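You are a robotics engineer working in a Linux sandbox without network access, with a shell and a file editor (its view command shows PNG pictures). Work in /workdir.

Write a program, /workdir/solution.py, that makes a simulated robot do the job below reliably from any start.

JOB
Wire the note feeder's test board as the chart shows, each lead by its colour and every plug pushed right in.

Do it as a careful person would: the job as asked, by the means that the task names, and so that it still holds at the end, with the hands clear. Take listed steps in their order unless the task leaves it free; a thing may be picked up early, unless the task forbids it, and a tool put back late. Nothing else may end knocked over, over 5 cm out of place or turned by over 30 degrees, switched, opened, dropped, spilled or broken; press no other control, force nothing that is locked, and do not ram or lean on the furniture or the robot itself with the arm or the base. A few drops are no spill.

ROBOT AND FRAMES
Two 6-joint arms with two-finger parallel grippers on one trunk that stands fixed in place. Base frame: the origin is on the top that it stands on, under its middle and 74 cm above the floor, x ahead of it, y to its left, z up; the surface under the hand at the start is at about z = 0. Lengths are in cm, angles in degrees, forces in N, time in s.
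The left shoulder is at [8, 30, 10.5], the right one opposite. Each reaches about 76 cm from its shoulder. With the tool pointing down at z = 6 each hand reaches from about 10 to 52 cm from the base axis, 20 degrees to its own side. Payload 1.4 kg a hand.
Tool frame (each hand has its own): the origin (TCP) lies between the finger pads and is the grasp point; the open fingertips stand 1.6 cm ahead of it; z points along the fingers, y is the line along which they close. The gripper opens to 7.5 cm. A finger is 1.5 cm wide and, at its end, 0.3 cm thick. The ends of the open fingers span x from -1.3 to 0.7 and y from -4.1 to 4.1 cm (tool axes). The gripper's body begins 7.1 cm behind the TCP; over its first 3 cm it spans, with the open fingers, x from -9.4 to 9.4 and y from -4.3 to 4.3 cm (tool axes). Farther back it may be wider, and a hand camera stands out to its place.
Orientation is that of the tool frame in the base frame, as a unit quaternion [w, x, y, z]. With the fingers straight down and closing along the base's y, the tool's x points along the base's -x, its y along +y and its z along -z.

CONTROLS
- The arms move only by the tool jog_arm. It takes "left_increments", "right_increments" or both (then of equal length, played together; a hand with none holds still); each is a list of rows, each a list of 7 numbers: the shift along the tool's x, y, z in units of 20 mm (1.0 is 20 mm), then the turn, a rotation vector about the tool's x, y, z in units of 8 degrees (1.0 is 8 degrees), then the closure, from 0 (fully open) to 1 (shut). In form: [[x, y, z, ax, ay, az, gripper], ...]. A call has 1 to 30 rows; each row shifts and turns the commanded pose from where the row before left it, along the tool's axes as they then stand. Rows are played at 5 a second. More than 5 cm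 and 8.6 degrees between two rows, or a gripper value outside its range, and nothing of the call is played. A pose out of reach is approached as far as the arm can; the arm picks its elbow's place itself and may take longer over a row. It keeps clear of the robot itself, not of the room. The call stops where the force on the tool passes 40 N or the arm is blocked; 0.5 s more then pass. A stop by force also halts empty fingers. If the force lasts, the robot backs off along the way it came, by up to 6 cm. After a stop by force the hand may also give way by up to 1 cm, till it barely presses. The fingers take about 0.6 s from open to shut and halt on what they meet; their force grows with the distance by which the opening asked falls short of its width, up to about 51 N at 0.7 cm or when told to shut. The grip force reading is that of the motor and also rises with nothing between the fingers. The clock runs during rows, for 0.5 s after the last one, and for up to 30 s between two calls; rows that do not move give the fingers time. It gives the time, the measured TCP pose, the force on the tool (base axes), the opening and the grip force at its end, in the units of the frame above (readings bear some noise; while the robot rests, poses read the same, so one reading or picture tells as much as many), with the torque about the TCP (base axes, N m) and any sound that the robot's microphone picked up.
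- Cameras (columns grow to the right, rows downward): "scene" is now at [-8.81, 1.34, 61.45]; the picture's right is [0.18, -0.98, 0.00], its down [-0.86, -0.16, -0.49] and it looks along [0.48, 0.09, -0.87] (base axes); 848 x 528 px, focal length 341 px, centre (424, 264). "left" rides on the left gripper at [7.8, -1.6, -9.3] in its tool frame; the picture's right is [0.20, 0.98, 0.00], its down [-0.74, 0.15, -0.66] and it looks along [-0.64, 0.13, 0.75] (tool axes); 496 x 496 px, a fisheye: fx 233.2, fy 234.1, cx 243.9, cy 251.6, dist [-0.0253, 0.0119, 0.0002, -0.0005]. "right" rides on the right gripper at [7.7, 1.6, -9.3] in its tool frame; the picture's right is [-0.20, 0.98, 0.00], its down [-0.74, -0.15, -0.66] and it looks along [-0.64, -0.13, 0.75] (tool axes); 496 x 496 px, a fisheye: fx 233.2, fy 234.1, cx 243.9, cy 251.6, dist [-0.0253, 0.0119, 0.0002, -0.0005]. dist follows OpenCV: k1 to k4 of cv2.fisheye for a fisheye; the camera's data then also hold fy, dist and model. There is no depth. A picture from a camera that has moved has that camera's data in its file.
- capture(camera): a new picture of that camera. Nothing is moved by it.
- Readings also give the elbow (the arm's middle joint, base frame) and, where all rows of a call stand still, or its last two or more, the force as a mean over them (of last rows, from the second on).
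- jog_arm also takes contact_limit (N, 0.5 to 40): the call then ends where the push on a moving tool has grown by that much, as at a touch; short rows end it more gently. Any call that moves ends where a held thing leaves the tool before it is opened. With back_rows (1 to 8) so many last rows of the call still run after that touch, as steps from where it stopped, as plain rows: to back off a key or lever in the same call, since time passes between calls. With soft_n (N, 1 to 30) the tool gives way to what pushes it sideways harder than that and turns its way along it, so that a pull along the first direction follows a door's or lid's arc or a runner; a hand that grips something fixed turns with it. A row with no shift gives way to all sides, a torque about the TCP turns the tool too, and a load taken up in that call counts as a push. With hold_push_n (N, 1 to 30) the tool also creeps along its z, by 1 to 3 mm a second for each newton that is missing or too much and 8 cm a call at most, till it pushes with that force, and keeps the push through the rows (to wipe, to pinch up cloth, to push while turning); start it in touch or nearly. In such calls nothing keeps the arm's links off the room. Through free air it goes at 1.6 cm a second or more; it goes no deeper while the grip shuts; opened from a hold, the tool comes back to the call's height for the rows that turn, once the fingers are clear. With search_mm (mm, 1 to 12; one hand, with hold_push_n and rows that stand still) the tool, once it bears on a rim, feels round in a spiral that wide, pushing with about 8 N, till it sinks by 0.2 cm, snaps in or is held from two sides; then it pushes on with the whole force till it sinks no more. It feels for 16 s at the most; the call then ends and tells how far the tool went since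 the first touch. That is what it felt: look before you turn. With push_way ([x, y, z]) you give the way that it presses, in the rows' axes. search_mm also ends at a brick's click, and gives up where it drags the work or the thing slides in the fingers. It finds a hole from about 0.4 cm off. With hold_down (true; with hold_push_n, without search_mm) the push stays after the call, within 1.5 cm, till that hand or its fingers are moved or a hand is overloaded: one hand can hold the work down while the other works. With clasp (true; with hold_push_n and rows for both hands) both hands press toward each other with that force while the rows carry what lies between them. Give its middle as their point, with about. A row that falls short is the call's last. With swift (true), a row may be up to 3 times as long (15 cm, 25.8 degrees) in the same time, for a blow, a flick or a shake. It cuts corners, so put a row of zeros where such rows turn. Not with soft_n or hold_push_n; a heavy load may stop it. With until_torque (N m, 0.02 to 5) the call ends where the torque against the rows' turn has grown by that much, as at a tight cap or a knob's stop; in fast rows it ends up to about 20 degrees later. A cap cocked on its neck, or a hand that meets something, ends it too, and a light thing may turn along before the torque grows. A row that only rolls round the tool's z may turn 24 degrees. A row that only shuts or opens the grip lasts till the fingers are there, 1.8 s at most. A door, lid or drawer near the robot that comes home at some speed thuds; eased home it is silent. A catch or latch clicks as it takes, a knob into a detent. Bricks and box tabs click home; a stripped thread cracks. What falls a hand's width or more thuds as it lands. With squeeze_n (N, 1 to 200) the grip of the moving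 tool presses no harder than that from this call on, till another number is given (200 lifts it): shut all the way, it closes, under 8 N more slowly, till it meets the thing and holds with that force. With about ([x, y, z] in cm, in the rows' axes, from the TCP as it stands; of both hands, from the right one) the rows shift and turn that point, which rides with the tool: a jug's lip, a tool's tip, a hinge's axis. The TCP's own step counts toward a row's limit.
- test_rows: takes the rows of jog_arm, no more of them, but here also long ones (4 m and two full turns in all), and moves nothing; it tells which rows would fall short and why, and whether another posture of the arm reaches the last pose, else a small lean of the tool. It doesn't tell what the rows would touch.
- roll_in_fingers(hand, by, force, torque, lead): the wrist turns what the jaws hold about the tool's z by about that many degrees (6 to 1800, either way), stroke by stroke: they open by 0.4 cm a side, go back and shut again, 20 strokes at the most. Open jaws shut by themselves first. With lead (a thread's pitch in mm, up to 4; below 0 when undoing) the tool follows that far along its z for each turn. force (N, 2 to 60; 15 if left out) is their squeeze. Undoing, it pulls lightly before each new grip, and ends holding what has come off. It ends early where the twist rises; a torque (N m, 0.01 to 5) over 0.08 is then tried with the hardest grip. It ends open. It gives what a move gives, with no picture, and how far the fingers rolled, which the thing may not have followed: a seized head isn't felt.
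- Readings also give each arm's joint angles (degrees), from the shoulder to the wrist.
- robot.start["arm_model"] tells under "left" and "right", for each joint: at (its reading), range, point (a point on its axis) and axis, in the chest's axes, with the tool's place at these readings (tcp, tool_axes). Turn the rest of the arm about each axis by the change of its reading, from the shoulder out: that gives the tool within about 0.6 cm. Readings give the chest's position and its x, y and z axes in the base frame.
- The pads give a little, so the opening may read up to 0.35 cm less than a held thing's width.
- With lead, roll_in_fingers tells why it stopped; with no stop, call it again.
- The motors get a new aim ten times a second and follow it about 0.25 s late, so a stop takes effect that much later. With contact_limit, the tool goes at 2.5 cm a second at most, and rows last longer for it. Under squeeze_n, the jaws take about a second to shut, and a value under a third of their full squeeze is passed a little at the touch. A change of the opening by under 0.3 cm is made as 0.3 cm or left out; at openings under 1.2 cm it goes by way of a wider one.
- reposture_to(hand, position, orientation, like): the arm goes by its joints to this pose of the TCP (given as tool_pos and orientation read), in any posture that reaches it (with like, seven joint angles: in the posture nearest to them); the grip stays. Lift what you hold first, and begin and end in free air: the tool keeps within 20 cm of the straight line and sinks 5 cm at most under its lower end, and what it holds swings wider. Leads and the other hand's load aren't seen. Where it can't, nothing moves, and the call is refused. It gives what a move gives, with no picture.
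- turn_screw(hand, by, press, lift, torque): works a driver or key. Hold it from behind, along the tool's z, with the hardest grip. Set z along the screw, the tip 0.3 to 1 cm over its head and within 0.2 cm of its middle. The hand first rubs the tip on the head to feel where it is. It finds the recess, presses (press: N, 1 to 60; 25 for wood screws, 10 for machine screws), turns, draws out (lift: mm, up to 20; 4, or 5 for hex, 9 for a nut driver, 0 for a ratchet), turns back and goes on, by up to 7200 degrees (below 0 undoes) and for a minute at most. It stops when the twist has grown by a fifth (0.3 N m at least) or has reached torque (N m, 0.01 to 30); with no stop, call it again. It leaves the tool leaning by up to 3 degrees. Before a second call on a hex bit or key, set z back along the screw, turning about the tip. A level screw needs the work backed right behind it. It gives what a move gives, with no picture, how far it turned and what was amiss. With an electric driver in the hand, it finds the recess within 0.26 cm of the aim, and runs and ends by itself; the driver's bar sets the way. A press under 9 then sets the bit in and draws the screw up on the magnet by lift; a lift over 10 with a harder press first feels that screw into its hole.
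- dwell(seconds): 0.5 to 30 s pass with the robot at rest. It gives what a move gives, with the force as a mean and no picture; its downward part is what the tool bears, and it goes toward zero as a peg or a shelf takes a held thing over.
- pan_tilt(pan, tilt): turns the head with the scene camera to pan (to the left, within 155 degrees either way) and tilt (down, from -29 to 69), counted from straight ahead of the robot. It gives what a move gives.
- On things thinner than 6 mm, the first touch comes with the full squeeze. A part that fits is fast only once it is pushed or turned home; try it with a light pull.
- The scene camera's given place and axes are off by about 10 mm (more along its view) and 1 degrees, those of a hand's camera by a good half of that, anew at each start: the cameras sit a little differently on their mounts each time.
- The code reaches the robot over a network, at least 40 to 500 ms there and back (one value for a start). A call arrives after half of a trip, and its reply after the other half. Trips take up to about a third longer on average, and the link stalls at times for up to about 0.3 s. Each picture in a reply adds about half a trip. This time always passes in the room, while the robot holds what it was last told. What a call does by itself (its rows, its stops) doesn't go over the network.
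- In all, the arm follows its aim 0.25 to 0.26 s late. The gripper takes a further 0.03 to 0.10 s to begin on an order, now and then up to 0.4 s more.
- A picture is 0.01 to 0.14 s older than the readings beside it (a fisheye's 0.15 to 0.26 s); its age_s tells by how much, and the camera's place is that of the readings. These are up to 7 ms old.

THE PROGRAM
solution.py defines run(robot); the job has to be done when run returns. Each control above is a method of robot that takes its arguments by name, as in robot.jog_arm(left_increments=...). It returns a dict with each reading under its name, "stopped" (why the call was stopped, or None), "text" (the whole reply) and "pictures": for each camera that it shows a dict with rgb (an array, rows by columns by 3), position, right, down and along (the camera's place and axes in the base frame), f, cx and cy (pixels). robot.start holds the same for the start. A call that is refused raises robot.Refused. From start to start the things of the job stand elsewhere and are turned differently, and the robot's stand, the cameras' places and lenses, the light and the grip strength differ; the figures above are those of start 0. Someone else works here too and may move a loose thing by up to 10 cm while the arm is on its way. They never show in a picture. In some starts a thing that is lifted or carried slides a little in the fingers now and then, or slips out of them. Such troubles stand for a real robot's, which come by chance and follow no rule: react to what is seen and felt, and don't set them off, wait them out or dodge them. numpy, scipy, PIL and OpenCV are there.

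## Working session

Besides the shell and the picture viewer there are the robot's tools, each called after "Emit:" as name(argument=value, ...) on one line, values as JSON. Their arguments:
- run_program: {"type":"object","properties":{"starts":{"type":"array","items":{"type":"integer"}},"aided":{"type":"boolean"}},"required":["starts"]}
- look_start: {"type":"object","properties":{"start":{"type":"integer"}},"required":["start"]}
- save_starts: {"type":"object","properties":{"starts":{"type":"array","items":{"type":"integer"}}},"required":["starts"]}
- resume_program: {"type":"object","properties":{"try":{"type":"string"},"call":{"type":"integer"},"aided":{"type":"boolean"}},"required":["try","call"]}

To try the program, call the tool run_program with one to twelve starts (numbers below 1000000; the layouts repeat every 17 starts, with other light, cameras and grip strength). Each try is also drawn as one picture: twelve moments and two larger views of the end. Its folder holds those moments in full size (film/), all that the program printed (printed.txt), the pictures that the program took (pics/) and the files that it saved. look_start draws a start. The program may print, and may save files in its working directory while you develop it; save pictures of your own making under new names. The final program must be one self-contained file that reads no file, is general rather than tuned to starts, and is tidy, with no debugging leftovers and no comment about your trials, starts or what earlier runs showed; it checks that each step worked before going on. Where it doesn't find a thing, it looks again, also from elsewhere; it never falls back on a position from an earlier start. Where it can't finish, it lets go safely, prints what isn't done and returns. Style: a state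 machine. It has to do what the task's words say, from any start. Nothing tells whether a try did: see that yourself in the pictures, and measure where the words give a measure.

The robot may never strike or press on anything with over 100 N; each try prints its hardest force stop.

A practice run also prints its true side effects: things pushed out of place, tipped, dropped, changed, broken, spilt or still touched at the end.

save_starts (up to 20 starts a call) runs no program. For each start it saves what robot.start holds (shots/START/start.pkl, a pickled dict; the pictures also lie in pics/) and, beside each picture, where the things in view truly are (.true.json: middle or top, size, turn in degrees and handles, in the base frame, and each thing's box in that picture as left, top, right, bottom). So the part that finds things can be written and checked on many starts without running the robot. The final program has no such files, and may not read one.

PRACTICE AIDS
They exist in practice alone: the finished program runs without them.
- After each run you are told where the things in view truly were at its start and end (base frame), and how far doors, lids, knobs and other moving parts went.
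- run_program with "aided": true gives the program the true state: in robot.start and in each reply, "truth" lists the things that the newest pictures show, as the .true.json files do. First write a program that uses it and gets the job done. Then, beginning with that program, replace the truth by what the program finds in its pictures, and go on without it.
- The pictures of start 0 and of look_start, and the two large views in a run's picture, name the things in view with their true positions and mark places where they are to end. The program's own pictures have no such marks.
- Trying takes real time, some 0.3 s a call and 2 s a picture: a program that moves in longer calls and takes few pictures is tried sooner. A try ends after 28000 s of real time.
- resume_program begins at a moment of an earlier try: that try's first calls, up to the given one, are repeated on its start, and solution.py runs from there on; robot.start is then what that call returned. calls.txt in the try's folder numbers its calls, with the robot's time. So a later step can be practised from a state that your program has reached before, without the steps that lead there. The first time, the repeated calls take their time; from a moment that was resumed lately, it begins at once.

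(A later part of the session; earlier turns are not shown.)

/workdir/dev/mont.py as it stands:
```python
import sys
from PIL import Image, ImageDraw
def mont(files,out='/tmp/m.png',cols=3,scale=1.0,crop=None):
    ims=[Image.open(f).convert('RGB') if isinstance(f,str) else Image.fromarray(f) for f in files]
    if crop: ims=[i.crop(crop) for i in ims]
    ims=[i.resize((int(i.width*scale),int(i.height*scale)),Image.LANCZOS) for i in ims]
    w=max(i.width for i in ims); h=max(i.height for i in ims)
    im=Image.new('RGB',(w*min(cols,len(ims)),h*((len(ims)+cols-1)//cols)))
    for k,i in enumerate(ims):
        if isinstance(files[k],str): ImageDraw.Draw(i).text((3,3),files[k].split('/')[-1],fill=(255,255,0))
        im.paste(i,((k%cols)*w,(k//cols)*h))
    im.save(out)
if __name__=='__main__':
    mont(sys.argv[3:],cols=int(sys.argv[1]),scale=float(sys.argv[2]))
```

```bash
cd /workdir; ls; ls dev runs; cat dev/lib0.py
```

```text
dev
pics
runs
shots
solution.py
start0
dev:
b1.py
b2.py
b3.py
cal2.py
cal_s2.pkl
cam.py
chk.py
e1.py
e10.py
e11.py
e12.py
e2.py
e3.py
e4.py
e5.py
e6.py
e7.py
e8.py
e9.py
f1.py
f2.py
kin1.py
lib0.py
model2.py
mont.py
show.py

runs:
002_start2
003_start2
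004_start2
005_start2
006_start2
007_start2
008_start2
009_start2
010_start2
011_start2
012_start2
013_start2
014_start2
015_start2
import math, time, pickle
import numpy as np
import cv2
from scipy.spatial.transform import Rotation as Rot

def unit(v):
    v=np.asarray(v,float); return v/np.linalg.norm(v)
def quat_R(q):
    return Rot.from_quat([q[1],q[2],q[3],q[0]]).as_matrix()
def rv(v): return Rot.from_rotvec(v).as_matrix()
def frame(z,x):
    z=unit(z); x=unit(np.asarray(x,float)-np.dot(x,z)*z)
    return np.column_stack([x,np.cross(z,x),z])
DOWN=np.array([0,0,-1.])
def az(a): return np.array([math.cos(math.radians(a)),math.sin(math.radians(a)),0.])

class Chain:
    def __init__(s,m,chest):
        k=[0,1,3,4,5,6]
        s.at=np.radians(np.array(m['at'])[k]); s.rng=np.radians(np.array(m['range'])[k])
        s.pt=np.array(m['point'])[k]+chest; s.ax=np.array([unit(m['axis'][i]) for i in k])
        s.tcp=np.array(m['tcp'])+chest; s.R0=Rot.from_matrix(np.array(m['tool_axes']).T).as_matrix()
    def fk(s,q):
        R=np.eye(3); t=np.zeros(3); P=[];A=[]
        for i in range(6):
            P.append(R@s.pt[i]+t); A.append(R@s.ax[i])
            Ri=cv2.Rodrigues(s.ax[i]*(q[i]-s.at[i]))[0]
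            t=t+R@(s.pt[i]-Ri@s.pt[i]); R=R@Ri
        return R@s.tcp+t,R@s.R0,np.array(P),np.array(A)
    def ik(s,p,R,q0=None,n=40):
        q=np.array(s.at if q0 is None else q0,float)
        for _ in range(n):
            t,Rt,P,A=s.fk(q)
            e=np.r_[p-t,15*cv2.Rodrigues(R@Rt.T)[0].ravel()]
            if np.linalg.norm(e)<0.02: return q,True
            J=np.vstack([np.cross(A,t-P).T,15*A.T])
            d=J.T@np.linalg.solve(J@J.T+0.5*np.eye(6),e)
            q=q+d*min(1,0.4/np.abs(d).max())
        return q,False
    def margin(s,q): return np.degrees(np.minimum(q-s.rng[:,0],s.rng[:,1]-q))

class Bot:
    def __init__(s,robot):
        s.r=robot; s.last=robot.start; s.log=[]
        s.cmd={h:s.pose(h) for h in('left','right')}; s.grip={h:max(0,1-s.last[h+'_width']/7.5) for h in('left','right')}
        s.n=0
        s.chain={h:Chain(robot.start['arm_model'][h],np.array(robot.start['chest position'])) for h in('left','right')} if 'arm_model' in robot.start else None
    def q(s,h): return np.radians(np.array(s.last[h+'_joint angles'])[[0,1,3,4,5,6]])
    def check(s,h,p,R):
        p0,R0=s.cmd[h]; w=Rot.from_matrix(R0.T@R).as_rotvec(); q=s.q(h); worst=99
        for f in np.linspace(0,1,9)[1:]:
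            q,ok=s.chain[h].ik(p0+(p-p0)*f,R0@rv(w*f),q)
            worst=min(worst,s.chain[h].margin(q).min() if ok else -99)
        return worst
    def pose(s,h): return np.array(s.last[h+'_tool_pos'],float),quat_R(s.last[h+'_orientation'])
    def rows(s,h,p,R,step=2.5,rstep=7,g=None):
        p0,R0=s.cmd[h]; g=s.grip[h] if g is None else g
        w=Rot.from_matrix(R0.T@R).as_rotvec()
        n=max(1,int(math.ceil(max(np.linalg.norm(p-p0)/step,np.degrees(np.linalg.norm(w))/rstep))))
        out=[]
        for i in range(n):
            Ri=R0@rv(w*i/n)
            out.append([*(Ri.T@(p-p0)/n/2),*(np.degrees(w)/n/8),g])
        return out
    def go(s,h,p,R,step=2.5,rstep=7,g=None,tail=0,**kw):
        p=np.asarray(p,float)
        if s.chain:
            m=s.check(h,p,R)
            if m<1: print('SKIP out of reach',h,p,m); return s.last
        rows=s.rows(h,p,R,step,rstep,g)
        if g is not None: s.grip[h]=g
        rows+= [[0]*6+[s.grip[h]]]*tail
        for i in range(0,len(rows),30):
            s.call('jog_arm',**{h+'_increments':[[float(x) for x in r] for r in rows[i:i+30]]},**kw)
            if s.last['stopped']: break
        s.cmd[h]=(p,R)
        pm,Rm=s.pose(h)
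        if s.last['stopped'] or any('out of reach' in k for k in s.last): s.cmd[h]=(pm,Rm); print([ (k,v) for k,v in s.last.items() if 'reach' in k])
        print(f"go {h} t={s.last['time']} to {p.round(2)} err {(pm-p).round(2)} rot {np.degrees(Rot.from_matrix(Rm@R.T).as_rotvec()).round(1)} F {s.last[h+'_force']} w {s.last[h+'_width']} q {s.last[h+'_joint angles']} stop {s.last['stopped']}")
        return s.last
    def call(s,name,**kw):
        t=time.time()
        r=getattr(s.r,name)(**kw); s.n+=1
        if 'left_tool_pos' in r: s.last=r
        s.log.append((name,kw,{k:v for k,v in r.items()},time.time()-t))
        return r
    def cap(s,c): return s.call('capture',camera=c)
    def save(s,name='log.pkl'): pickle.dump(s.log,open(name,'wb'))

def pick(yaw,a,sx):
    dd=az(yaw); a=math.radians(a)
    return frame(math.cos(a)*DOWN+math.sin(a)*dd, sx*dd)
def ins(haz,a,sx):
    a=math.radians(a)
    return frame(math.sin(a)*DOWN+math.cos(a)*az(haz), sx*DOWN)
def plugs(r,name='plug'):
    return [(t['name'],t['centre'],t.get('yaw'),t.get('tilt'),t.get('foot_top_z')) for t in r['truth'] if name in t['name']]
def solve(b,h,p,R):
    c=b.chain[h]; best=None
    for r in (b.q(h)[5],0,-1.6,1.6):
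        q0=c.at.copy(); q0[5]=r
        q,ok=c.ik(np.array(p,float),R,q0)
        q=(q+np.pi)%(2*np.pi)-np.pi
        if ok and (best is None or c.margin(q).min()>c.margin(best).min()): best=q
    return best
def goq(b,h,q1,g=None,tail=0,step=2.5,rstep=7,quiet=False,**kw):
    c=b.chain[h]; p0,R0=b.cmd[h]; q0,ok=c.ik(p0,R0,b.q(h))
    if g is not None: b.grip[h]=g
    n=1
    while True:
        P=[(p0,R0)]+[c.fk(q0+(q1-q0)*(i+1)/n)[:2] for i in range(n)]
        rows=[[*(a[1].T@(e[0]-a[0])/2),*(np.degrees(Rot.from_matrix(a[1].T@e[1]).as_rotvec())/8),b.grip[h]] for a,e in zip(P,P[1:])]
        A=np.array(rows); m=max(np.linalg.norm(A[:,:3],axis=1).max()*2/step,np.linalg.norm(A[:,3:6],axis=1).max()*8/rstep)
        if m<=1: break
        n=int(n*m)+1
    rows+=[[0]*6+[b.grip[h]]]*tail
    for i in range(0,len(rows),30):
        b.call('jog_arm',**{h+'_increments':[[float(x) for x in r] for r in rows[i:i+30]]},**kw)
        if b.last['stopped']: break
    b.cmd[h]=P[-1]; pm,Rm=b.pose(h)
    b.log[-1][2]['qcmd']=q1.copy()
    if not quiet: print(f"goq {h} t={b.last['time']} to {P[-1][0].round(2)} err {(pm-P[-1][0]).round(2)} dq {np.degrees(b.q(h)-q1).round(1)} F {b.last[h+'_force']} w {b.last[h+'_width']} stop {b.last['stopped']}")
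    if b.last['stopped'] or any('out of reach' in k for k in b.last): b.cmd[h]=(pm,Rm); print([ (k,v) for k,v in b.last.items() if 'reach' in k])
def goj(b,h,p,R,**kw):
    q=solve(b,h,p,R)
    if q is None or b.chain[h].margin(q).min()<1.5: print('SKIP',h,p,None if q is None else np.degrees(q).round()); return False
    goq(b,h,q,**kw); return True
```

```bash
cd /workdir; cat dev/cal2.py; cat dev/model2.py; cat dev/cam.py; cat dev/show.py
```

```text
CAL=dict(mount=np.array([0.32,0.04,0.41,-0.24,-0.16,0.78]),off=np.radians([0.15,0.09,0.18,0.85,0.93,-0.8]),b=np.array([0.36,-0.28,-0.73,0.11,-0.44,-0.03]))
def true_fk(b,q):
    t,R,_,_=b.chain['left'].fk(q+CAL['off']); Rb=rv(np.radians(CAL['b'][3:]))
    return Rb@(t-[30,30,5])+[30,30,5]+CAL['b'][:3],Rb@R
def true_ik(b,p,R):
    Rb=rv(np.radians(CAL['b'][3:]))
    q=solve(b,'left',Rb.T@(np.array(p)-CAL['b'][:3]-[30,30,5])+[30,30,5],Rb.T@R)
    if q is None or b.chain['left'].margin(q-CAL['off']).min()<1.5: raise RuntimeError(f'unreachable {p} {None if q is None else np.degrees(q).round()}')
    return q-CAL['off']
def qm(b,h='left'): return b.chain[h].ik(*b.pose(h),b.q(h))[0]
def here(b): return true_fk(b,qm(b))
def mv(b,p,R,fine=0,**kw):
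    q=true_ik(b,p,R); qc=q.copy()
    goq(b,'left',qc,quiet=True,**kw)
    kw.pop('tail',None)
    for i in range(fine):
        if np.linalg.norm(here(b)[0]-p)<0.08: break
        qc=qc+(q-qm(b)); goq(b,'left',qc,quiet=True,**kw)
    t,Rt=here(b)
    print('mv',b.n,np.round(p,2),'err',(t-p).round(2),np.degrees(Rot.from_matrix(Rt@R.T).as_rotvec()).round(1),'F',b.last['left_force'],'w',b.last['left_width'],b.last['left_grasp_force'],b.last['stopped'])
def grip(b,g,n=1,**kw):
    b.grip['left']=g; b.call('jog_arm',left_increments=[[0,0,0,0,0,0,g]]*n,**kw); print('grip',g,b.last['left_width'],b.last['left_grasp_force'])
def look(b,*cs,name='yellow'):
    for c in cs: r=b.cap(c)
    print('   ',plugs(r,name))
CAL['b'][2]+=0.68
TIP=np.array([-0.3,0,0.5])   # point of the tool that holds the plug's axis
def mvp(b,p,R,pt=None,**kw): mv(b,np.array(p,float)-R@(TIP if pt is None else pt),R,**kw)
def path(b,poses,g=None,**kw):
    c=b.chain['left']; P=[b.cmd['left']]+[c.fk(true_ik(b,p,R))[:2] for p,R in poses]
    if g is not None: b.grip['left']=g
    rows=[[*(a[1].T@(e[0]-a[0])/2),*(np.degrees(Rot.from_matrix(a[1].T@e[1]).as_rotvec())/8),b.grip['left']] for a,e in zip(P,P[1:])]
    b.call('jog_arm',left_increments=[[float(x) for x in r] for r in rows],**kw); b.cmd['left']=P[-1]
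    t,Rt=here(b); p,R=poses[-1]
    print('path',b.n,np.round(p,2),'err',(t-p).round(2),np.degrees(Rot.from_matrix(Rt@R.T).as_rotvec()).round(1),'F',b.last['left_force'],'w',b.last['left_width'],b.last['left_grasp_force'],b.last['stopped'])
    if b.last['stopped']: b.cmd['left']=b.pose('left')
def inhand(b,r,name='yellow plug'):
    t,R=here(b); ps=[x for x in r['truth'] if x['name']==name]
    x=min(ps,key=lambda x:np.linalg.norm(np.array(x['centre'])-t))
    print('   inhand',(R.T@(np.array(x['centre'])-t)).round(2),x['centre'],'tilt',x['tilt'],'other',[(y['centre'],y['tilt']) for y in ps if y is not x])
    return np.array(x['centre'])
BU=az(-97);BV=az(-7);BO=np.array([30.6,32.2,0])
def sock(u,v,z=4.7): return BO+u*BU+v*BV+[0,0,z]
MODEL={'left': {'at': [0.45, 24.99, 0.0, 76.1, 79.41, 89.4, 0.73], 'range': [[-148.0, 173.0], [-88.0, 118.0], [0.0, 0.0], [2.0, 175.0], [-88.0, 88.0], [2.0, 178.0], [-118.0, 118.0]], 'point': [[6.0, 30.0, -4.09], [8.0, 29.98, 0.0], [8.0, 29.98, 0.0], [19.15, 29.89, 23.93], [44.35, 29.7, 25.11], [48.23, 29.67, 17.67], [44.25, 29.66, 14.18]], 'axis': [[0.0, 0.0, -1.0], [0.0078, 1.0, 0.0], [0.0, 0.0, 0.0], [0.0078, 1.0, 0.0], [0.0078, 1.0, 0.0], [0.9999, -0.0078, -0.0087], [0.0088, 0.0103, 0.9999]], 'slides': [False, False, False, False, False, False, False], 'tcp': [39.74, 29.51, 1.12], 'tool_axes': [[-1.0, -0.0048, 0.0088], [-0.0049, 0.9999, -0.0103], [-0.0088, -0.0103, -0.9999]]}, 'right': {'at': [0.56, 26.08, 0.0, 73.52, 81.73, 89.41, 0.57], 'range': [[-148.0, 173.0], [-88.0, 118.0], [0.0, 0.0], [2.0, 175.0], [-88.0, 88.0], [2.0, 178.0], [-118.0, 118.0]], 'point': [[6.0, -30.0, -4.09], [8.0, -29.98, 0.0], [8.0, -29.98, 0.0], [19.6, -29.86, 23.72], [44.76, -29.62, 25.55], [48.54, -29.59, 18.06], [44.51, -29.59, 14.62]], 'axis': [[0.0, 0.0,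 1.0], [-0.0098, 1.0, 0.0], [0.0, 0.0, 0.0], [-0.0098, 1.0, 0.0], [-0.0098, 1.0, 0.0], [-0.9997, -0.0097, 0.0233], [-0.0234, 0.01, -0.9997]], 'slides': [False, False, False, False, False, False, False], 'tcp': [39.8, -29.46, 1.63], 'tool_axes': [[-0.9997, 0.0002, 0.0234], [0.0004, 1.0, 0.01], [-0.0234, 0.01, -0.9997]]}}
CHEST=[-0.02, 0.01, 10.5]
def resumed(robot,left,right=None,g=1):
    robot.start=dict(robot.start); robot.start['arm_model']=MODEL; robot.start['chest position']=CHEST
    b=Bot(robot); b.cmd['left']=b.chain['left'].fk(true_ik(b,*left))[:2]; b.grip['left']=g
    if right: b.cmd['right']=(np.array(right[0],float),right[1])
    return b
from lib0 import *
class Cam:
    def __init__(s,d):
        s.rgb=d['rgb']; s.p=np.array(d['position'],float)
        s.R=Rot.from_matrix(np.column_stack([d['right'],d['down'],d['along']])).as_matrix()
        s.f=np.array([d['f'],d.get('fy',d['f'])]); s.c=np.array([d['cx'],d['cy']])
        s.k=np.array(d['dist']) if d.get('model')=='fisheye' else None
    def projc(s,Q):
        Q=np.asarray(Q,float)
        if s.k is None: return Q[...,:2]/np.maximum(Q[...,2:],1e-3)*s.f+s.c
        r=np.maximum(np.hypot(Q[...,0],Q[...,1]),1e-9); t=np.arctan2(r,Q[...,2]); t2=t*t
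        td=t*(1+t2*(s.k[0]+t2*(s.k[1]+t2*(s.k[2]+t2*s.k[3]))))
        return Q[...,:2]*(td/r)[...,None]*s.f+s.c
    def proj(s,P): return s.projc((np.asarray(P,float)-s.p)@s.R)
    def rayc(s,uv):
        m=(np.asarray(uv,float)-s.c)/s.f
        if s.k is None:
            v=np.concatenate([m,np.ones(m.shape[:-1]+(1,))],-1); return v/np.linalg.norm(v,axis=-1,keepdims=True)
        td=np.maximum(np.linalg.norm(m,axis=-1),1e-9); t=td.copy()
        for _ in range(6):
            t2=t*t; t=td/(1+t2*(s.k[0]+t2*(s.k[1]+t2*(s.k[2]+t2*s.k[3]))))
        return np.concatenate([m*(np.sin(t)/td)[...,None],np.cos(t)[...,None]],-1)
    def ray(s,uv): return s.rayc(uv)@s.R.T
    def hit(s,uv,z):
        v=s.ray(uv); return s.p+v*((z-s.p[2])/v[...,2])[...,None]
    def sample(s,P,img=None):
        uv=s.proj(P).astype(np.float32)
        return cv2.remap(s.rgb if img is None else img,uv[...,0],uv[...,1],cv2.INTER_LINEAR)
def load(run): return pickle.load(open(f'/workdir/runs/{run}/log.pkl','rb'))
def shots(L,camera='left'):
    out=[]; last=None
    for n,kw,r,t in L:
        if 'left_tool_pos' in r: last=r
        if n=='capture' and kw['camera']==camera: out.append((Cam(r['pictures'][camera]),last,r))
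    return out
import sys,glob,os
from mont import mont
import numpy as np
from PIL import Image, ImageDraw
def L(f,g=0.7,crop=None):
    a=np.array(Image.open(f).convert('RGB'))/255.
    if 'scene' not in f: a=np.rot90(a,2)
    im=Image.fromarray((a**g*255).astype(np.uint8))
    if crop: im=im.crop(crop)
    ImageDraw.Draw(im).text((3,3),os.path.basename(f)[:-4],fill=(255,255,0))
    return np.array(im)
if __name__=='__main__':
    import argparse
    ap=argparse.ArgumentParser(); ap.add_argument('run'); ap.add_argument('cam'); ap.add_argument('-c',type=int,default=4); ap.add_argument('-s',type=float,default=0.8)
    ap.add_argument('-r',default='1:'); ap.add_argument('-k',default=None); ap.add_argument('-o',default='/tmp/m.png'); ap.add_argument('-n',default=None); ap.add_argument('-g',type=float,default=0.7)
    a=ap.parse_args()
    d=glob.glob(f'/workdir/runs/{a.run}*')[0]
    fs=sorted([f for c in a.cam.split(',') for f in glob.glob(f'{d}/pics/*_{c}.png')],key=lambda f:int(os.path.basename(f).split('_')[0]))
    if a.n: fs=[f for f in fs if int(os.path.basename(f).split('_')[0]) in eval(a.n)]
    else: fs=eval(f'fs[{a.r}]')
    mont([L(f,a.g,eval(a.k) if a.k else None) for f in fs],cols=a.c,scale=a.s,out=a.o); print(len(fs))
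```

```bash
cd /workdir; cat dev/e7.py; cat dev/e9.py; cat dev/e11.py; cat dev/b2.py; cat dev/b3.py
```

```text
def run(robot):
  b=Bot(robot)
  try:
    goj(b,'right',(42,-17,7),pick(110,30,-1))
    P=np.array([36.6,0.6,0])
    R=pick(27,0,1)
    mv(b,(34,10,12),pick(40,0,1))
    mv(b,P+[0,0,5],R,g=0.55,fine=1)
    mv(b,P+[0,0,2.5],R,fine=1); mv(b,P+[0,0,0.5],R)
    grip(b,1,squeeze_n=20); inhand(b,b.cap('left'))
    mvp(b,P+[-1,0,2.5],R)
    S=np.array([33,0,0.0]); yaw=32; F=np.array([-0.5,0,1.1]); A=35
    mvp(b,S+[0,0,-0.4],pick(yaw,0,1),pt=F); inhand(b,b.cap('left'))
    grip(b,0.74)
    S=here(b)[0]+here(b)[1]@F; S[2]=0.0
    for a0,a1 in ((0,A),):
        path(b,[(S-pick(yaw,a,1)@F,pick(yaw,a,1)) for a in np.linspace(a0,a1,8)[1:]]); inhand(b,b.cap('left')); b.cap('right')
    mvp(b,S+[0,0,-0.8],pick(yaw,A,1),pt=F); inhand(b,b.cap('left')); b.cap('right')
    grip(b,1,squeeze_n=200); inhand(b,b.cap('left')); b.cap('right')
    mvp(b,S+[0,0,6],pick(yaw,A,1)); inhand(b,b.cap('left')); b.cap('right')
    mvp(b,(32,4,9),pick(yaw+10,10,1)); inhand(b,b.cap('left')); b.cap('right')
    mvp(b,sock(9,-3,15),ins(-10,A,1)); inhand(b,b.cap('left')); b.cap('right'); b.cap('scene')
    goj(b,'right',(38,3,9),pick(105,45,-1))
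    mvp(b,sock(7,-3,9),ins(-10,A,1)); inhand(b,b.cap('left')); b.cap('right'); b.cap('scene')
  finally:
    b.save()
def run(robot):
  A=35
  R=ins(-10,A,1)
  b=resumed(robot,(sock(9,-3,15)-R@TIP,R),((42,-17,7),pick(110,30,-1)))
  try:
    goj(b,'right',(40,1,9),pick(115,45,-1))
    R=ins(-72,A-2,1); C=np.array([-0.25,0.12,1.07])
    mvp(b,sock(11,-3,12),R,pt=C); inhand(b,b.cap('left'))
    T=sock(11,-3,7.2); off=np.zeros(3)
    for i in range(3):
        mvp(b,T+off,R,pt=C,fine=2); c=inhand(b,b.cap('left')); off+=T-c; print(T-c)
    b.cap('right')
    p,R=b.cmd['left']
    for i in range(12):
        p=p+[0,0,-0.5]; b.go('left',p,R,step=0.5); print(b.last['text'][-200:] if 'sound' in b.last['text'] else ''); inhand(b,b.cap('left'))
        if i%3==2: b.cap('right')
  finally:
    b.save()
def run(robot):
  A=35
  R=ins(-10,A,1)
  b=resumed(robot,(sock(9,-3,15)-R@TIP,R),((42,-17,7),pick(110,30,-1)))
  try:
    C=np.array([-0.3,0.1,1.06]); D=np.array([math.cos(math.radians(34)),0,math.sin(math.radians(34))]); TP=C+3.3*D
    mvp(b,sock(11,-3,9),ins(-72,34,1),pt=TP)
    h=az(-72); s=az(18)
    for tilt,off in ((0,0.25*s),(0,-0.3*h),(0,0.3*h),(5,-0.3*s),(-5,0.4*s)):
        R=ins(-72,34+tilt,1); T=sock(11,-3,4.3)+off
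        mvp(b,T+[0,0,1],R,pt=TP)
        mvp(b,T,R,pt=TP,fine=3)
        t,Rt=here(b); print('TRIAL',tilt,off.round(2),'tip',(t+Rt@TP-sock(11,-3)).round(2))
        p,R=b.cmd['left']
        r=b.call('jog_arm',left_increments=[[0,0,0,0,0,0,1]]*3,hold_push_n=8,search_mm=5,push_way=[float(x) for x in D])
        print([l for l in r['text'].split('\n') if not l.startswith(('left_','right_','chest','head'))])
        t,Rq=here(b); print('      tip',(t+Rq@TP-sock(11,-3)).round(2),b.last['left_force'])
        inhand(b,b.cap('left'))
        b.cmd['left']=b.pose('left'); p,R=b.cmd['left']
        goq(b,'left',solve(b,'left',p+[0,0,4.5],R),quiet=True,step=0.5)
        t,Rq=here(b); print('      out',(t+Rq@TP-sock(11,-3)).round(2),b.last['left_force'])
        inhand(b,b.cap('left'))
  finally:
    b.save()
from cam import *
from scipy.optimize import least_squares
from scipy import ndimage as ndi
S=shots(load('004_start2'))
U=az(-97);V=az(-7);O=np.array([30.6,32.2,0]); RB=np.column_stack([U,V,[0,0,1]])
SOCK=np.array([[u,v,4.5] for v in (3,-3) for u in (-11,-7,7,11)])
def ring(c,P,win=1.6,res=0.04):
    g=np.arange(-win-1,win+1+1e-6,res); a,b=np.meshgrid(g,g)
    im=c.sample(P+a[...,None]*U+b[...,None]*V)[...,1].astype(np.float32)
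    t=np.arange(-1,1+1e-6,res)*0.92; t=np.arange(-22,23)*res; r=np.hypot(*np.meshgrid(t,t))
    T=np.clip((r-0.62)/0.12+0.5,0,1).astype(np.float32)
    m=cv2.matchTemplate(im,T,cv2.TM_CCOEFF_NORMED)
    j,i=np.unravel_index(m.argmax(),m.shape)
    if min(i,j)==0 or max(i,j)>=m.shape[0]-1: return None,0
    di=(m[j,i-1]-m[j,i+1])/(2*(m[j,i-1]+m[j,i+1]-2*m[j,i])); dj=(m[j-1,i]-m[j+1,i])/(2*(m[j-1,i]+m[j+1,i]-2*m[j,i]))
    return c.proj(P+(g[22]+(i+di)*res)*U+(g[22]+(j+dj)*res)*V),m.max()
def edges(c,z):
    out=[]
    for side,(ax,val) in enumerate([(0,-18),(0,18),(1,-10.5),(1,10.5)]):
        for t in (np.arange(-9,9.1,3) if ax==0 else [-17,-15,-3,-1,1,3,15,17]):
            s=np.arange(-1.2,1.2,0.02)*np.sign(val)
            B=np.zeros((5,len(s),3)); B[...,ax]=val+s; B[...,1-ax]=t+np.linspace(-.2,.2,5)[:,None]; B[...,2]=z
            P=O+B@RB.T
            if ((c.p-O)@RB)[ax]*np.sign(val)>abs(val)-1: continue
            im=c.sample(P).astype(float).mean(0)
            if im.max(1).min()<25: continue
            f=im[:,0]; lo=f[-10:].mean(); hi=f[:10].mean()
            if hi-lo<50 or im[:10,0].mean()<im[:10,2].mean()*1.5 or im[-10:,1].mean()<im[-10:,0].mean()*0.98: continue
            d=-ndi.gaussian_filter1d(f,3,order=1); k=d[8:-8].argmax()+8
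            out.append((ax,val,c.proj(P[2,k])))
    return out
views=[k for k in range(len(S)) if k!=17]
cams=[S[k][0] for k in views]; rep=[(c.p.copy(),c.R.copy()) for c in cams]
par=np.array([11,7,3,4.5,2.0,0,0])
def socks(par): return np.array([[u+par[5],v+par[6],par[3]] for v in (par[2],-par[2]) for u in (-par[0],-par[1],par[1],par[0])])
for it in range(3):
    obs=[];eobs=[]
    for c in cams:
        o=[]
        for k,s in enumerate(socks(par)):
            uv,sc=ring(c,O+RB@s,1.6 if it==0 else 0.3)
            if sc>0.8: o.append((k,uv))
        obs.append(o); eobs.append(edges(c,par[4]) if it else [])
    def res(x):
        par=x[:7]; out=[]
        for n,c in enumerate(cams):
            d=x[7+6*n:13+6*n]; c.p=rep[n][0]+d[:3]; c.R=rv(np.radians(d[3:]))@rep[n][1]
            for k,uv in obs[n]: out+=list(c.proj(O+RB@socks(par)[k])-uv)
            for ax,val,uv in eobs[n]:
                P=c.hit(uv,par[4]); out.append((((P-O)@RB)[ax]-val)*233/np.linalg.norm(P-c.p))
            out+=list(d*0.05)
        out.append((par[4]-2)*3)
        if it==0: out+=list((par-[11,7,3,4.5,2,0,0])*5)
        return np.array(out)
    x=least_squares(res,np.r_[par,np.zeros(6*len(cams))] if it==0 else x,loss='soft_l1',f_scale=0.5).x; r=res(x); par=x[:7]
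    print(par.round(3),np.sqrt(np.mean(r**2)),np.median(np.abs(r)))
out=[]
for n,c in enumerate(cams):
    last=S[views[n]][1]; Rt=quat_R(last['left_orientation']); d=x[7+6*n:13+6*n]
    tcp=np.array(last['left_tool_pos']); true_tcp=c.p+c.R@rep[n][1].T@(tcp-rep[n][0])
    print(views[n],len(obs[n]),len(eobs[n]),'cam d',d[:3].round(2),'rot',d[3:].round(1),'| tool',(Rt.T@d[:3]).round(2),(Rt.T@d[3:]).round(1),'tcp d',(true_tcp-tcp).round(2),last['left_joint angles'])
    out.append((len(obs[n]),last,c.p,c.R,rep[n]))
pickle.dump(out,open('cal_s2.pkl','wb'))
from cam import *
from scipy.optimize import least_squares
D=[d for d in pickle.load(open('cal_s2.pkl','rb')) if d[0]>=5]
st=pickle.load(open('../shots/2/start.pkl','rb'))
C=Chain(st['arm_model']['left'],np.array(st['chest position']))
Q=[C.ik(np.array(d[1]['left_tool_pos']),quat_R(d[1]['left_orientation']),np.radians(np.array(d[1]['left_joint angles'])[[0,1,3,4,5,6]]))[0] for d in D]
MP=np.array([7.75,-1.6,-9.32]); MR=Rot.from_matrix(np.column_stack([[.2025,.979,0],np.cross([-.643,.133,.754],[.2025,.979,0]),[-.643,.133,.754]])).as_matrix()
def torque(q):
    t,R,P,A=C.fk(q); ms=[((P[1]+P[2])/2,1.3,2),((P[2]+P[3])/2,1.0,3),(P[3],0.4,3),(P[4],.4,4),(t-12*R[:,2],1.0,6)]
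    return np.array([sum(m*9.81*np.dot(np.cross((c-P[i])/100,DOWN),A[i]) for c,m,k in ms if k>i) for i in range(6)])
T=[torque(q) for q in Q]
def model(x,q,tq,mode):
    dq=np.zeros(6)
    if 'o' in mode: dq+=np.radians(x[6:12])
    if 'g' in mode: dq+=np.radians(x[12:18])*tq
    t,R,_,_=C.fk(q+dq)
    if 'b' in mode: t=rv(np.radians(x[21:24]))@(t-[30,30,5])+[30,30,5]+x[18:21]; R=rv(np.radians(x[21:24]))@R
    return t+R@(MP+x[:3]),R@rv(np.radians(x[3:6]))@MR,t,R
for mode in ('','b','o','og','ob','ogb'):
    def res(x):
        out=[]
        for d,q,tq in zip(D,Q,T):
            p,R,_,_=model(x,q,tq,mode); out+=list(p-d[2])+list(15*Rot.from_matrix(R@d[3].T).as_rotvec())
        return np.r_[out,x*0.02]
    x=least_squares(res,np.zeros(24)).x; r=res(x)[:-24].reshape(-1,6)
    print(mode,'rms pos',r[:,:3].std(0).round(3),'rot',np.degrees(r[:,3:].std(0)/15).round(2),'\n   mount',x[:6].round(2),'off',x[6:12].round(2),'g',x[12:18].round(2),'b',x[18:].round(2))
```

View /workdir/start0/pics/000_scene.png

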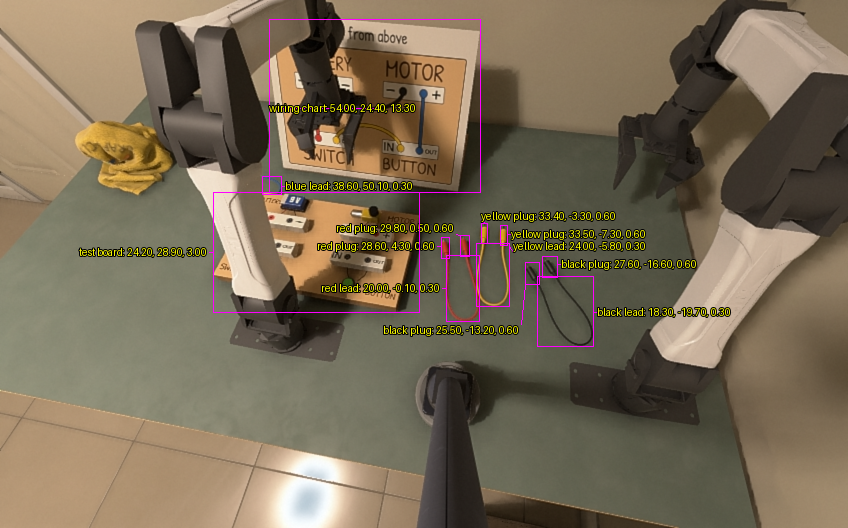

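```bash
cd /workdir/dev; ls ../runs/012_start2/pics ../runs/009_start2/pics; cat ../runs/012_start2/printed.txt | head -60; python3 show.py 012 left,right -c 4 -s 0.8 -r 0:8
```

```text
../runs/009_start2/pics:
000_left.json
000_left.png
000_right.json
000_right.png
000_scene.json
000_scene.png
011_left.json
011_left.png
015_left.json
015_left.png
019_left.json
019_left.png
020_right.json
020_right.png
022_left.json
022_left.png
023_right.json
023_right.png
025_left.json
025_left.png
026_right.json
026_right.png
029_left.json
029_left.png
030_right.json
030_right.png
032_left.json
032_left.png
033_right.json
033_right.png
037_left.json
037_left.png
038_right.json
038_right.png
039_scene.json
039_scene.png
042_left.json
042_left.png
043_right.json
043_right.png
045_scene.json
045_scene.png

../runs/012_start2/pics:
041_left.json
041_left.png
045_left.json
045_left.png
049_left.json
049_left.png
051_left.json
051_left.png
052_right.json
052_right.png
054_left.json
054_left.png
057_left.json
057_left.png
059_left.json
059_left.png
060_right.json
060_right.png
062_left.json
062_left.png
065_left.json
065_left.png
067_left.json
067_left.png
068_right.json
068_right.png
070_left.json
070_left.png
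073_left.json
073_left.png
075_left.json
075_left.png
076_right.json
076_right.png
079_left.json
079_left.png
081_left.json
081_left.png
084_left.json
084_left.png
085_right.json
085_right.png
goq right t=42.9 to [39.99  1.    9.  ] err [-0.06 -0.45  0.39] dq [-0.3 -1.   0.4  0.6  0.6 -0.2] F [-6.7, -2.7, -1.8] w 7.51 stop None
mv 2 [25.85 22.59 12.37] err [-0.32 -0.06 -0.37] [0.7 0.3 0. ] F [-0.3, 0.3, 0.3] w 1.12 59.8 None
   inhand [-0.22  0.06  1.06] [25.9, 21.6, 11.6] tilt 1 other [([35.8, 3.4, 0.9], 71)]
mv 6 [25.85 22.59  7.57] err [-0.01 -0.04 -0.16] [-0.3  0.3  0.2] F [-1.4, -1.3, -0.3] w 1.12 59.8 None
   inhand [-0.35  0.02  1.11] [26.2, 21.5, 7.1] tilt 1 other [([35.7, 3.4, 0.9], 77)]
[0.08179877 0.14760036 0.1       ]
mv 9 [25.93 22.74  7.67] err [-0.02 -0.03 -0.05] [0.1 0.1 0. ] F [-1.3, -1.3, -1.7] w 1.12 59.7 None
   inhand [-0.32  0.06  1.08] [26.3, 21.7, 7.3] tilt 1 other [([35.7, 3.4, 0.9], 77)]
[-0.01820123 -0.05239964 -0.1       ]
mv 11 [25.91 22.69  7.57] err [ 0.04 -0.03  0.05] [ 0.1 -0.1  0. ] F [0.5, 0.1, 0.4] w 1.12 60.0 None
   inhand [-0.3   0.13  1.05] [26.4, 21.7, 7.3] tilt 1 other [([35.7, 3.4, 0.9], 77)]
[-0.11820123 -0.05239964 -0.1       ]
go left t=57.2 to [25.94 22.89  8.17] err [-0.05 -0.07  0.35] rot [-0.  0. -0.] F [-0.5, 1.2, 3.1] w 1.12 q [-13.8, -24.0, 0.0, 142.0, 54.5, 32.3, -81.2] stop None

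   inhand [-0.28  0.13  1.02] [26.3, 21.7, 7.1] tilt 1 other [([35.7, 3.4, 0.9], 77)]
go left t=58.7 to [25.94 22.89  7.67] err [-0.09 -0.13  0.5 ] rot [-0.2  0.   0. ] F [-1.2, 1.9, 5.4] w 1.12 q [-13.8, -23.9, 0.0, 142.9, 53.6, 32.1, -81.0] stop None

   inhand [-0.33  0.06  1.01] [26.2, 21.6, 6.8] tilt 1 other [([35.7, 3.4, 0.9], 77)]
go left t=60.3 to [25.94 22.89  7.17] err [-0.08 -0.08  0.7 ] rot [-0.3  0.   0.1] F [-1.8, 1.4, 6.2] w 1.12 q [-14.0, -23.7, 0.0, 143.5, 52.8, 32.1, -81.1] stop None

   inhand [-0.35  0.03  1.05] [26.2, 21.6, 6.5] tilt 1 other [([35.7, 3.4, 0.9], 77)]
go left t=62.5 to [25.94 22.89  6.67] err [-0.08 -0.15  1.01] rot [-0.4  0.1  0.4] F [-3.9, 4.1, 11.2] w 1.12 q [-13.8, -23.7, 0.0, 144.0, 52.0, 32.0, -80.5] stop None

   inhand [-0.32  0.14  1.02] [26.3, 21.6, 6.3] tilt 1 other [([35.7, 3.4, 0.9], 77)]
go left t=64.2 to [25.94 22.89  6.17] err [-0.11 -0.12  1.42] rot [-1.  -0.   0.7] F [-5.9, 5.7, 13.1] w 1.12 q [-14.4, -23.6, 0.0, 144.5, 51.6, 31.4, -80.6] stop None

   inhand [-0.32  0.16  1.06] [26.3, 21.6, 6.2] tilt 1 other [([35.7, 3.4, 0.9], 77)]
go left t=65.8 to [25.94 22.89  5.67] err [-0.12 -0.16  1.43] rot [-1.1  0.3  0.7] F [-5.4, 6.2, 14.4] w 1.12 q [-14.4, -23.0, 0.0, 145.3, 50.4, 31.4, -80.6] stop None

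   inhand [-0.38  0.18  0.98] [26.3, 21.6, 5.8] tilt 1 other [([35.7, 3.4, 0.9], 77)]
go left t=67.9 to [25.94 22.89  5.17] err [-0.13 -0.15  1.86] rot [-1.5  0.9  1.3] F [-8.1, 12.0, 20.4] w 1.12 q [-14.5, -22.9, 0.0, 145.5, 50.0, 31.2, -79.6] stop None

   inhand [-0.45  0.17  0.96] [26.3, 21.6, 5.8] tilt 1 other [([35.7, 3.4, 0.9], 77)]
go left t=69.5 to [25.94 22.89  4.67] err [-0.13 -0.13  2.31] rot [-2.2  0.8  1.8] F [-11.4, 11.4, 25.0] w 1.12 q [-15.0, -22.8, 0.0, 145.9, 49.6, 30.5, -79.7] stop None

   inhand [-0.49  0.15  0.95] [26.3, 21.6, 5.8] tilt 1 other [([35.7, 3.4, 0.9], 77)]
go left t=71.1 to [25.94 22.89  4.17] err [-0.11 -0.17  2.77] rot [-2.6  0.8  1.8] F [-13.8, 15.2, 27.2] w 1.12 q [-15.2, -22.7, 0.0, 146.2, 49.2, 30.0, -79.7] stop None

   inhand [-0.49  0.15  0.89] [26.3, 21.6, 5.8] tilt 0 other [([35.7, 3.4, 0.9], 77)]
[]
go left t=73.4 to [25.94 22.89  3.67] err [-0.11 -0.16  3.54] rot [-2.9  0.7  2.2] F [0.0, -0.8, 0.4] w 1.12 q [-15.6, -23.3, 0.0, 146.1, 49.7, 29.7, -79.5] stop stopped in row 1 (left hand): the force on the tool passed its limit at 44 N (the readings are from after the stop); the commanded pose is now the measured one

   inhand [-0.26  0.15  1.04] [26.3, 21.6, 5.8] tilt 0 other [([35.7, 3.4, 0.9], 77)]
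[]
go left t=76.4 to [25.94 22.89  3.17] err [-0.11 -0.18  4.02] rot [-4.5  0.9  2.8] F [0.2, -0.9, 0.3] w 1.12 q [-16.5, -22.5, 0.0, 146.4, 49.8, 28.3, -80.0] stop stopped in row 9 (left hand): the force on the tool passed its limit at 51 N (the readings are from after the stop); the commanded pose is now the measured one

   inhand [-0.24  0.15  1.01] [26.3, 21.6, 5.8] tilt 1 other [([35.7, 3.4, 0.9], 77)]
[]
go left t=79.4 to [25.94 22.89  2.67] err [-0.13 -0.2   4.5 ] rot [-5.3  1.1  3.2] F [-1.0, -0.1, 0.6] w 1.12 q [-16.9, -22.5, 0.0, 146.7, 49.5, 27.6, -79.7] stop stopped in row 9 (left hand): the force on the tool passed its limit at 47 N (the readings are from after the stop); the commanded pose is now the measured one

   inhand [-0.22  0.08  0.96] [26.2, 21.6, 5.8] tilt 2 other [([35.7, 3.4, 0.9], 77)]
8
```

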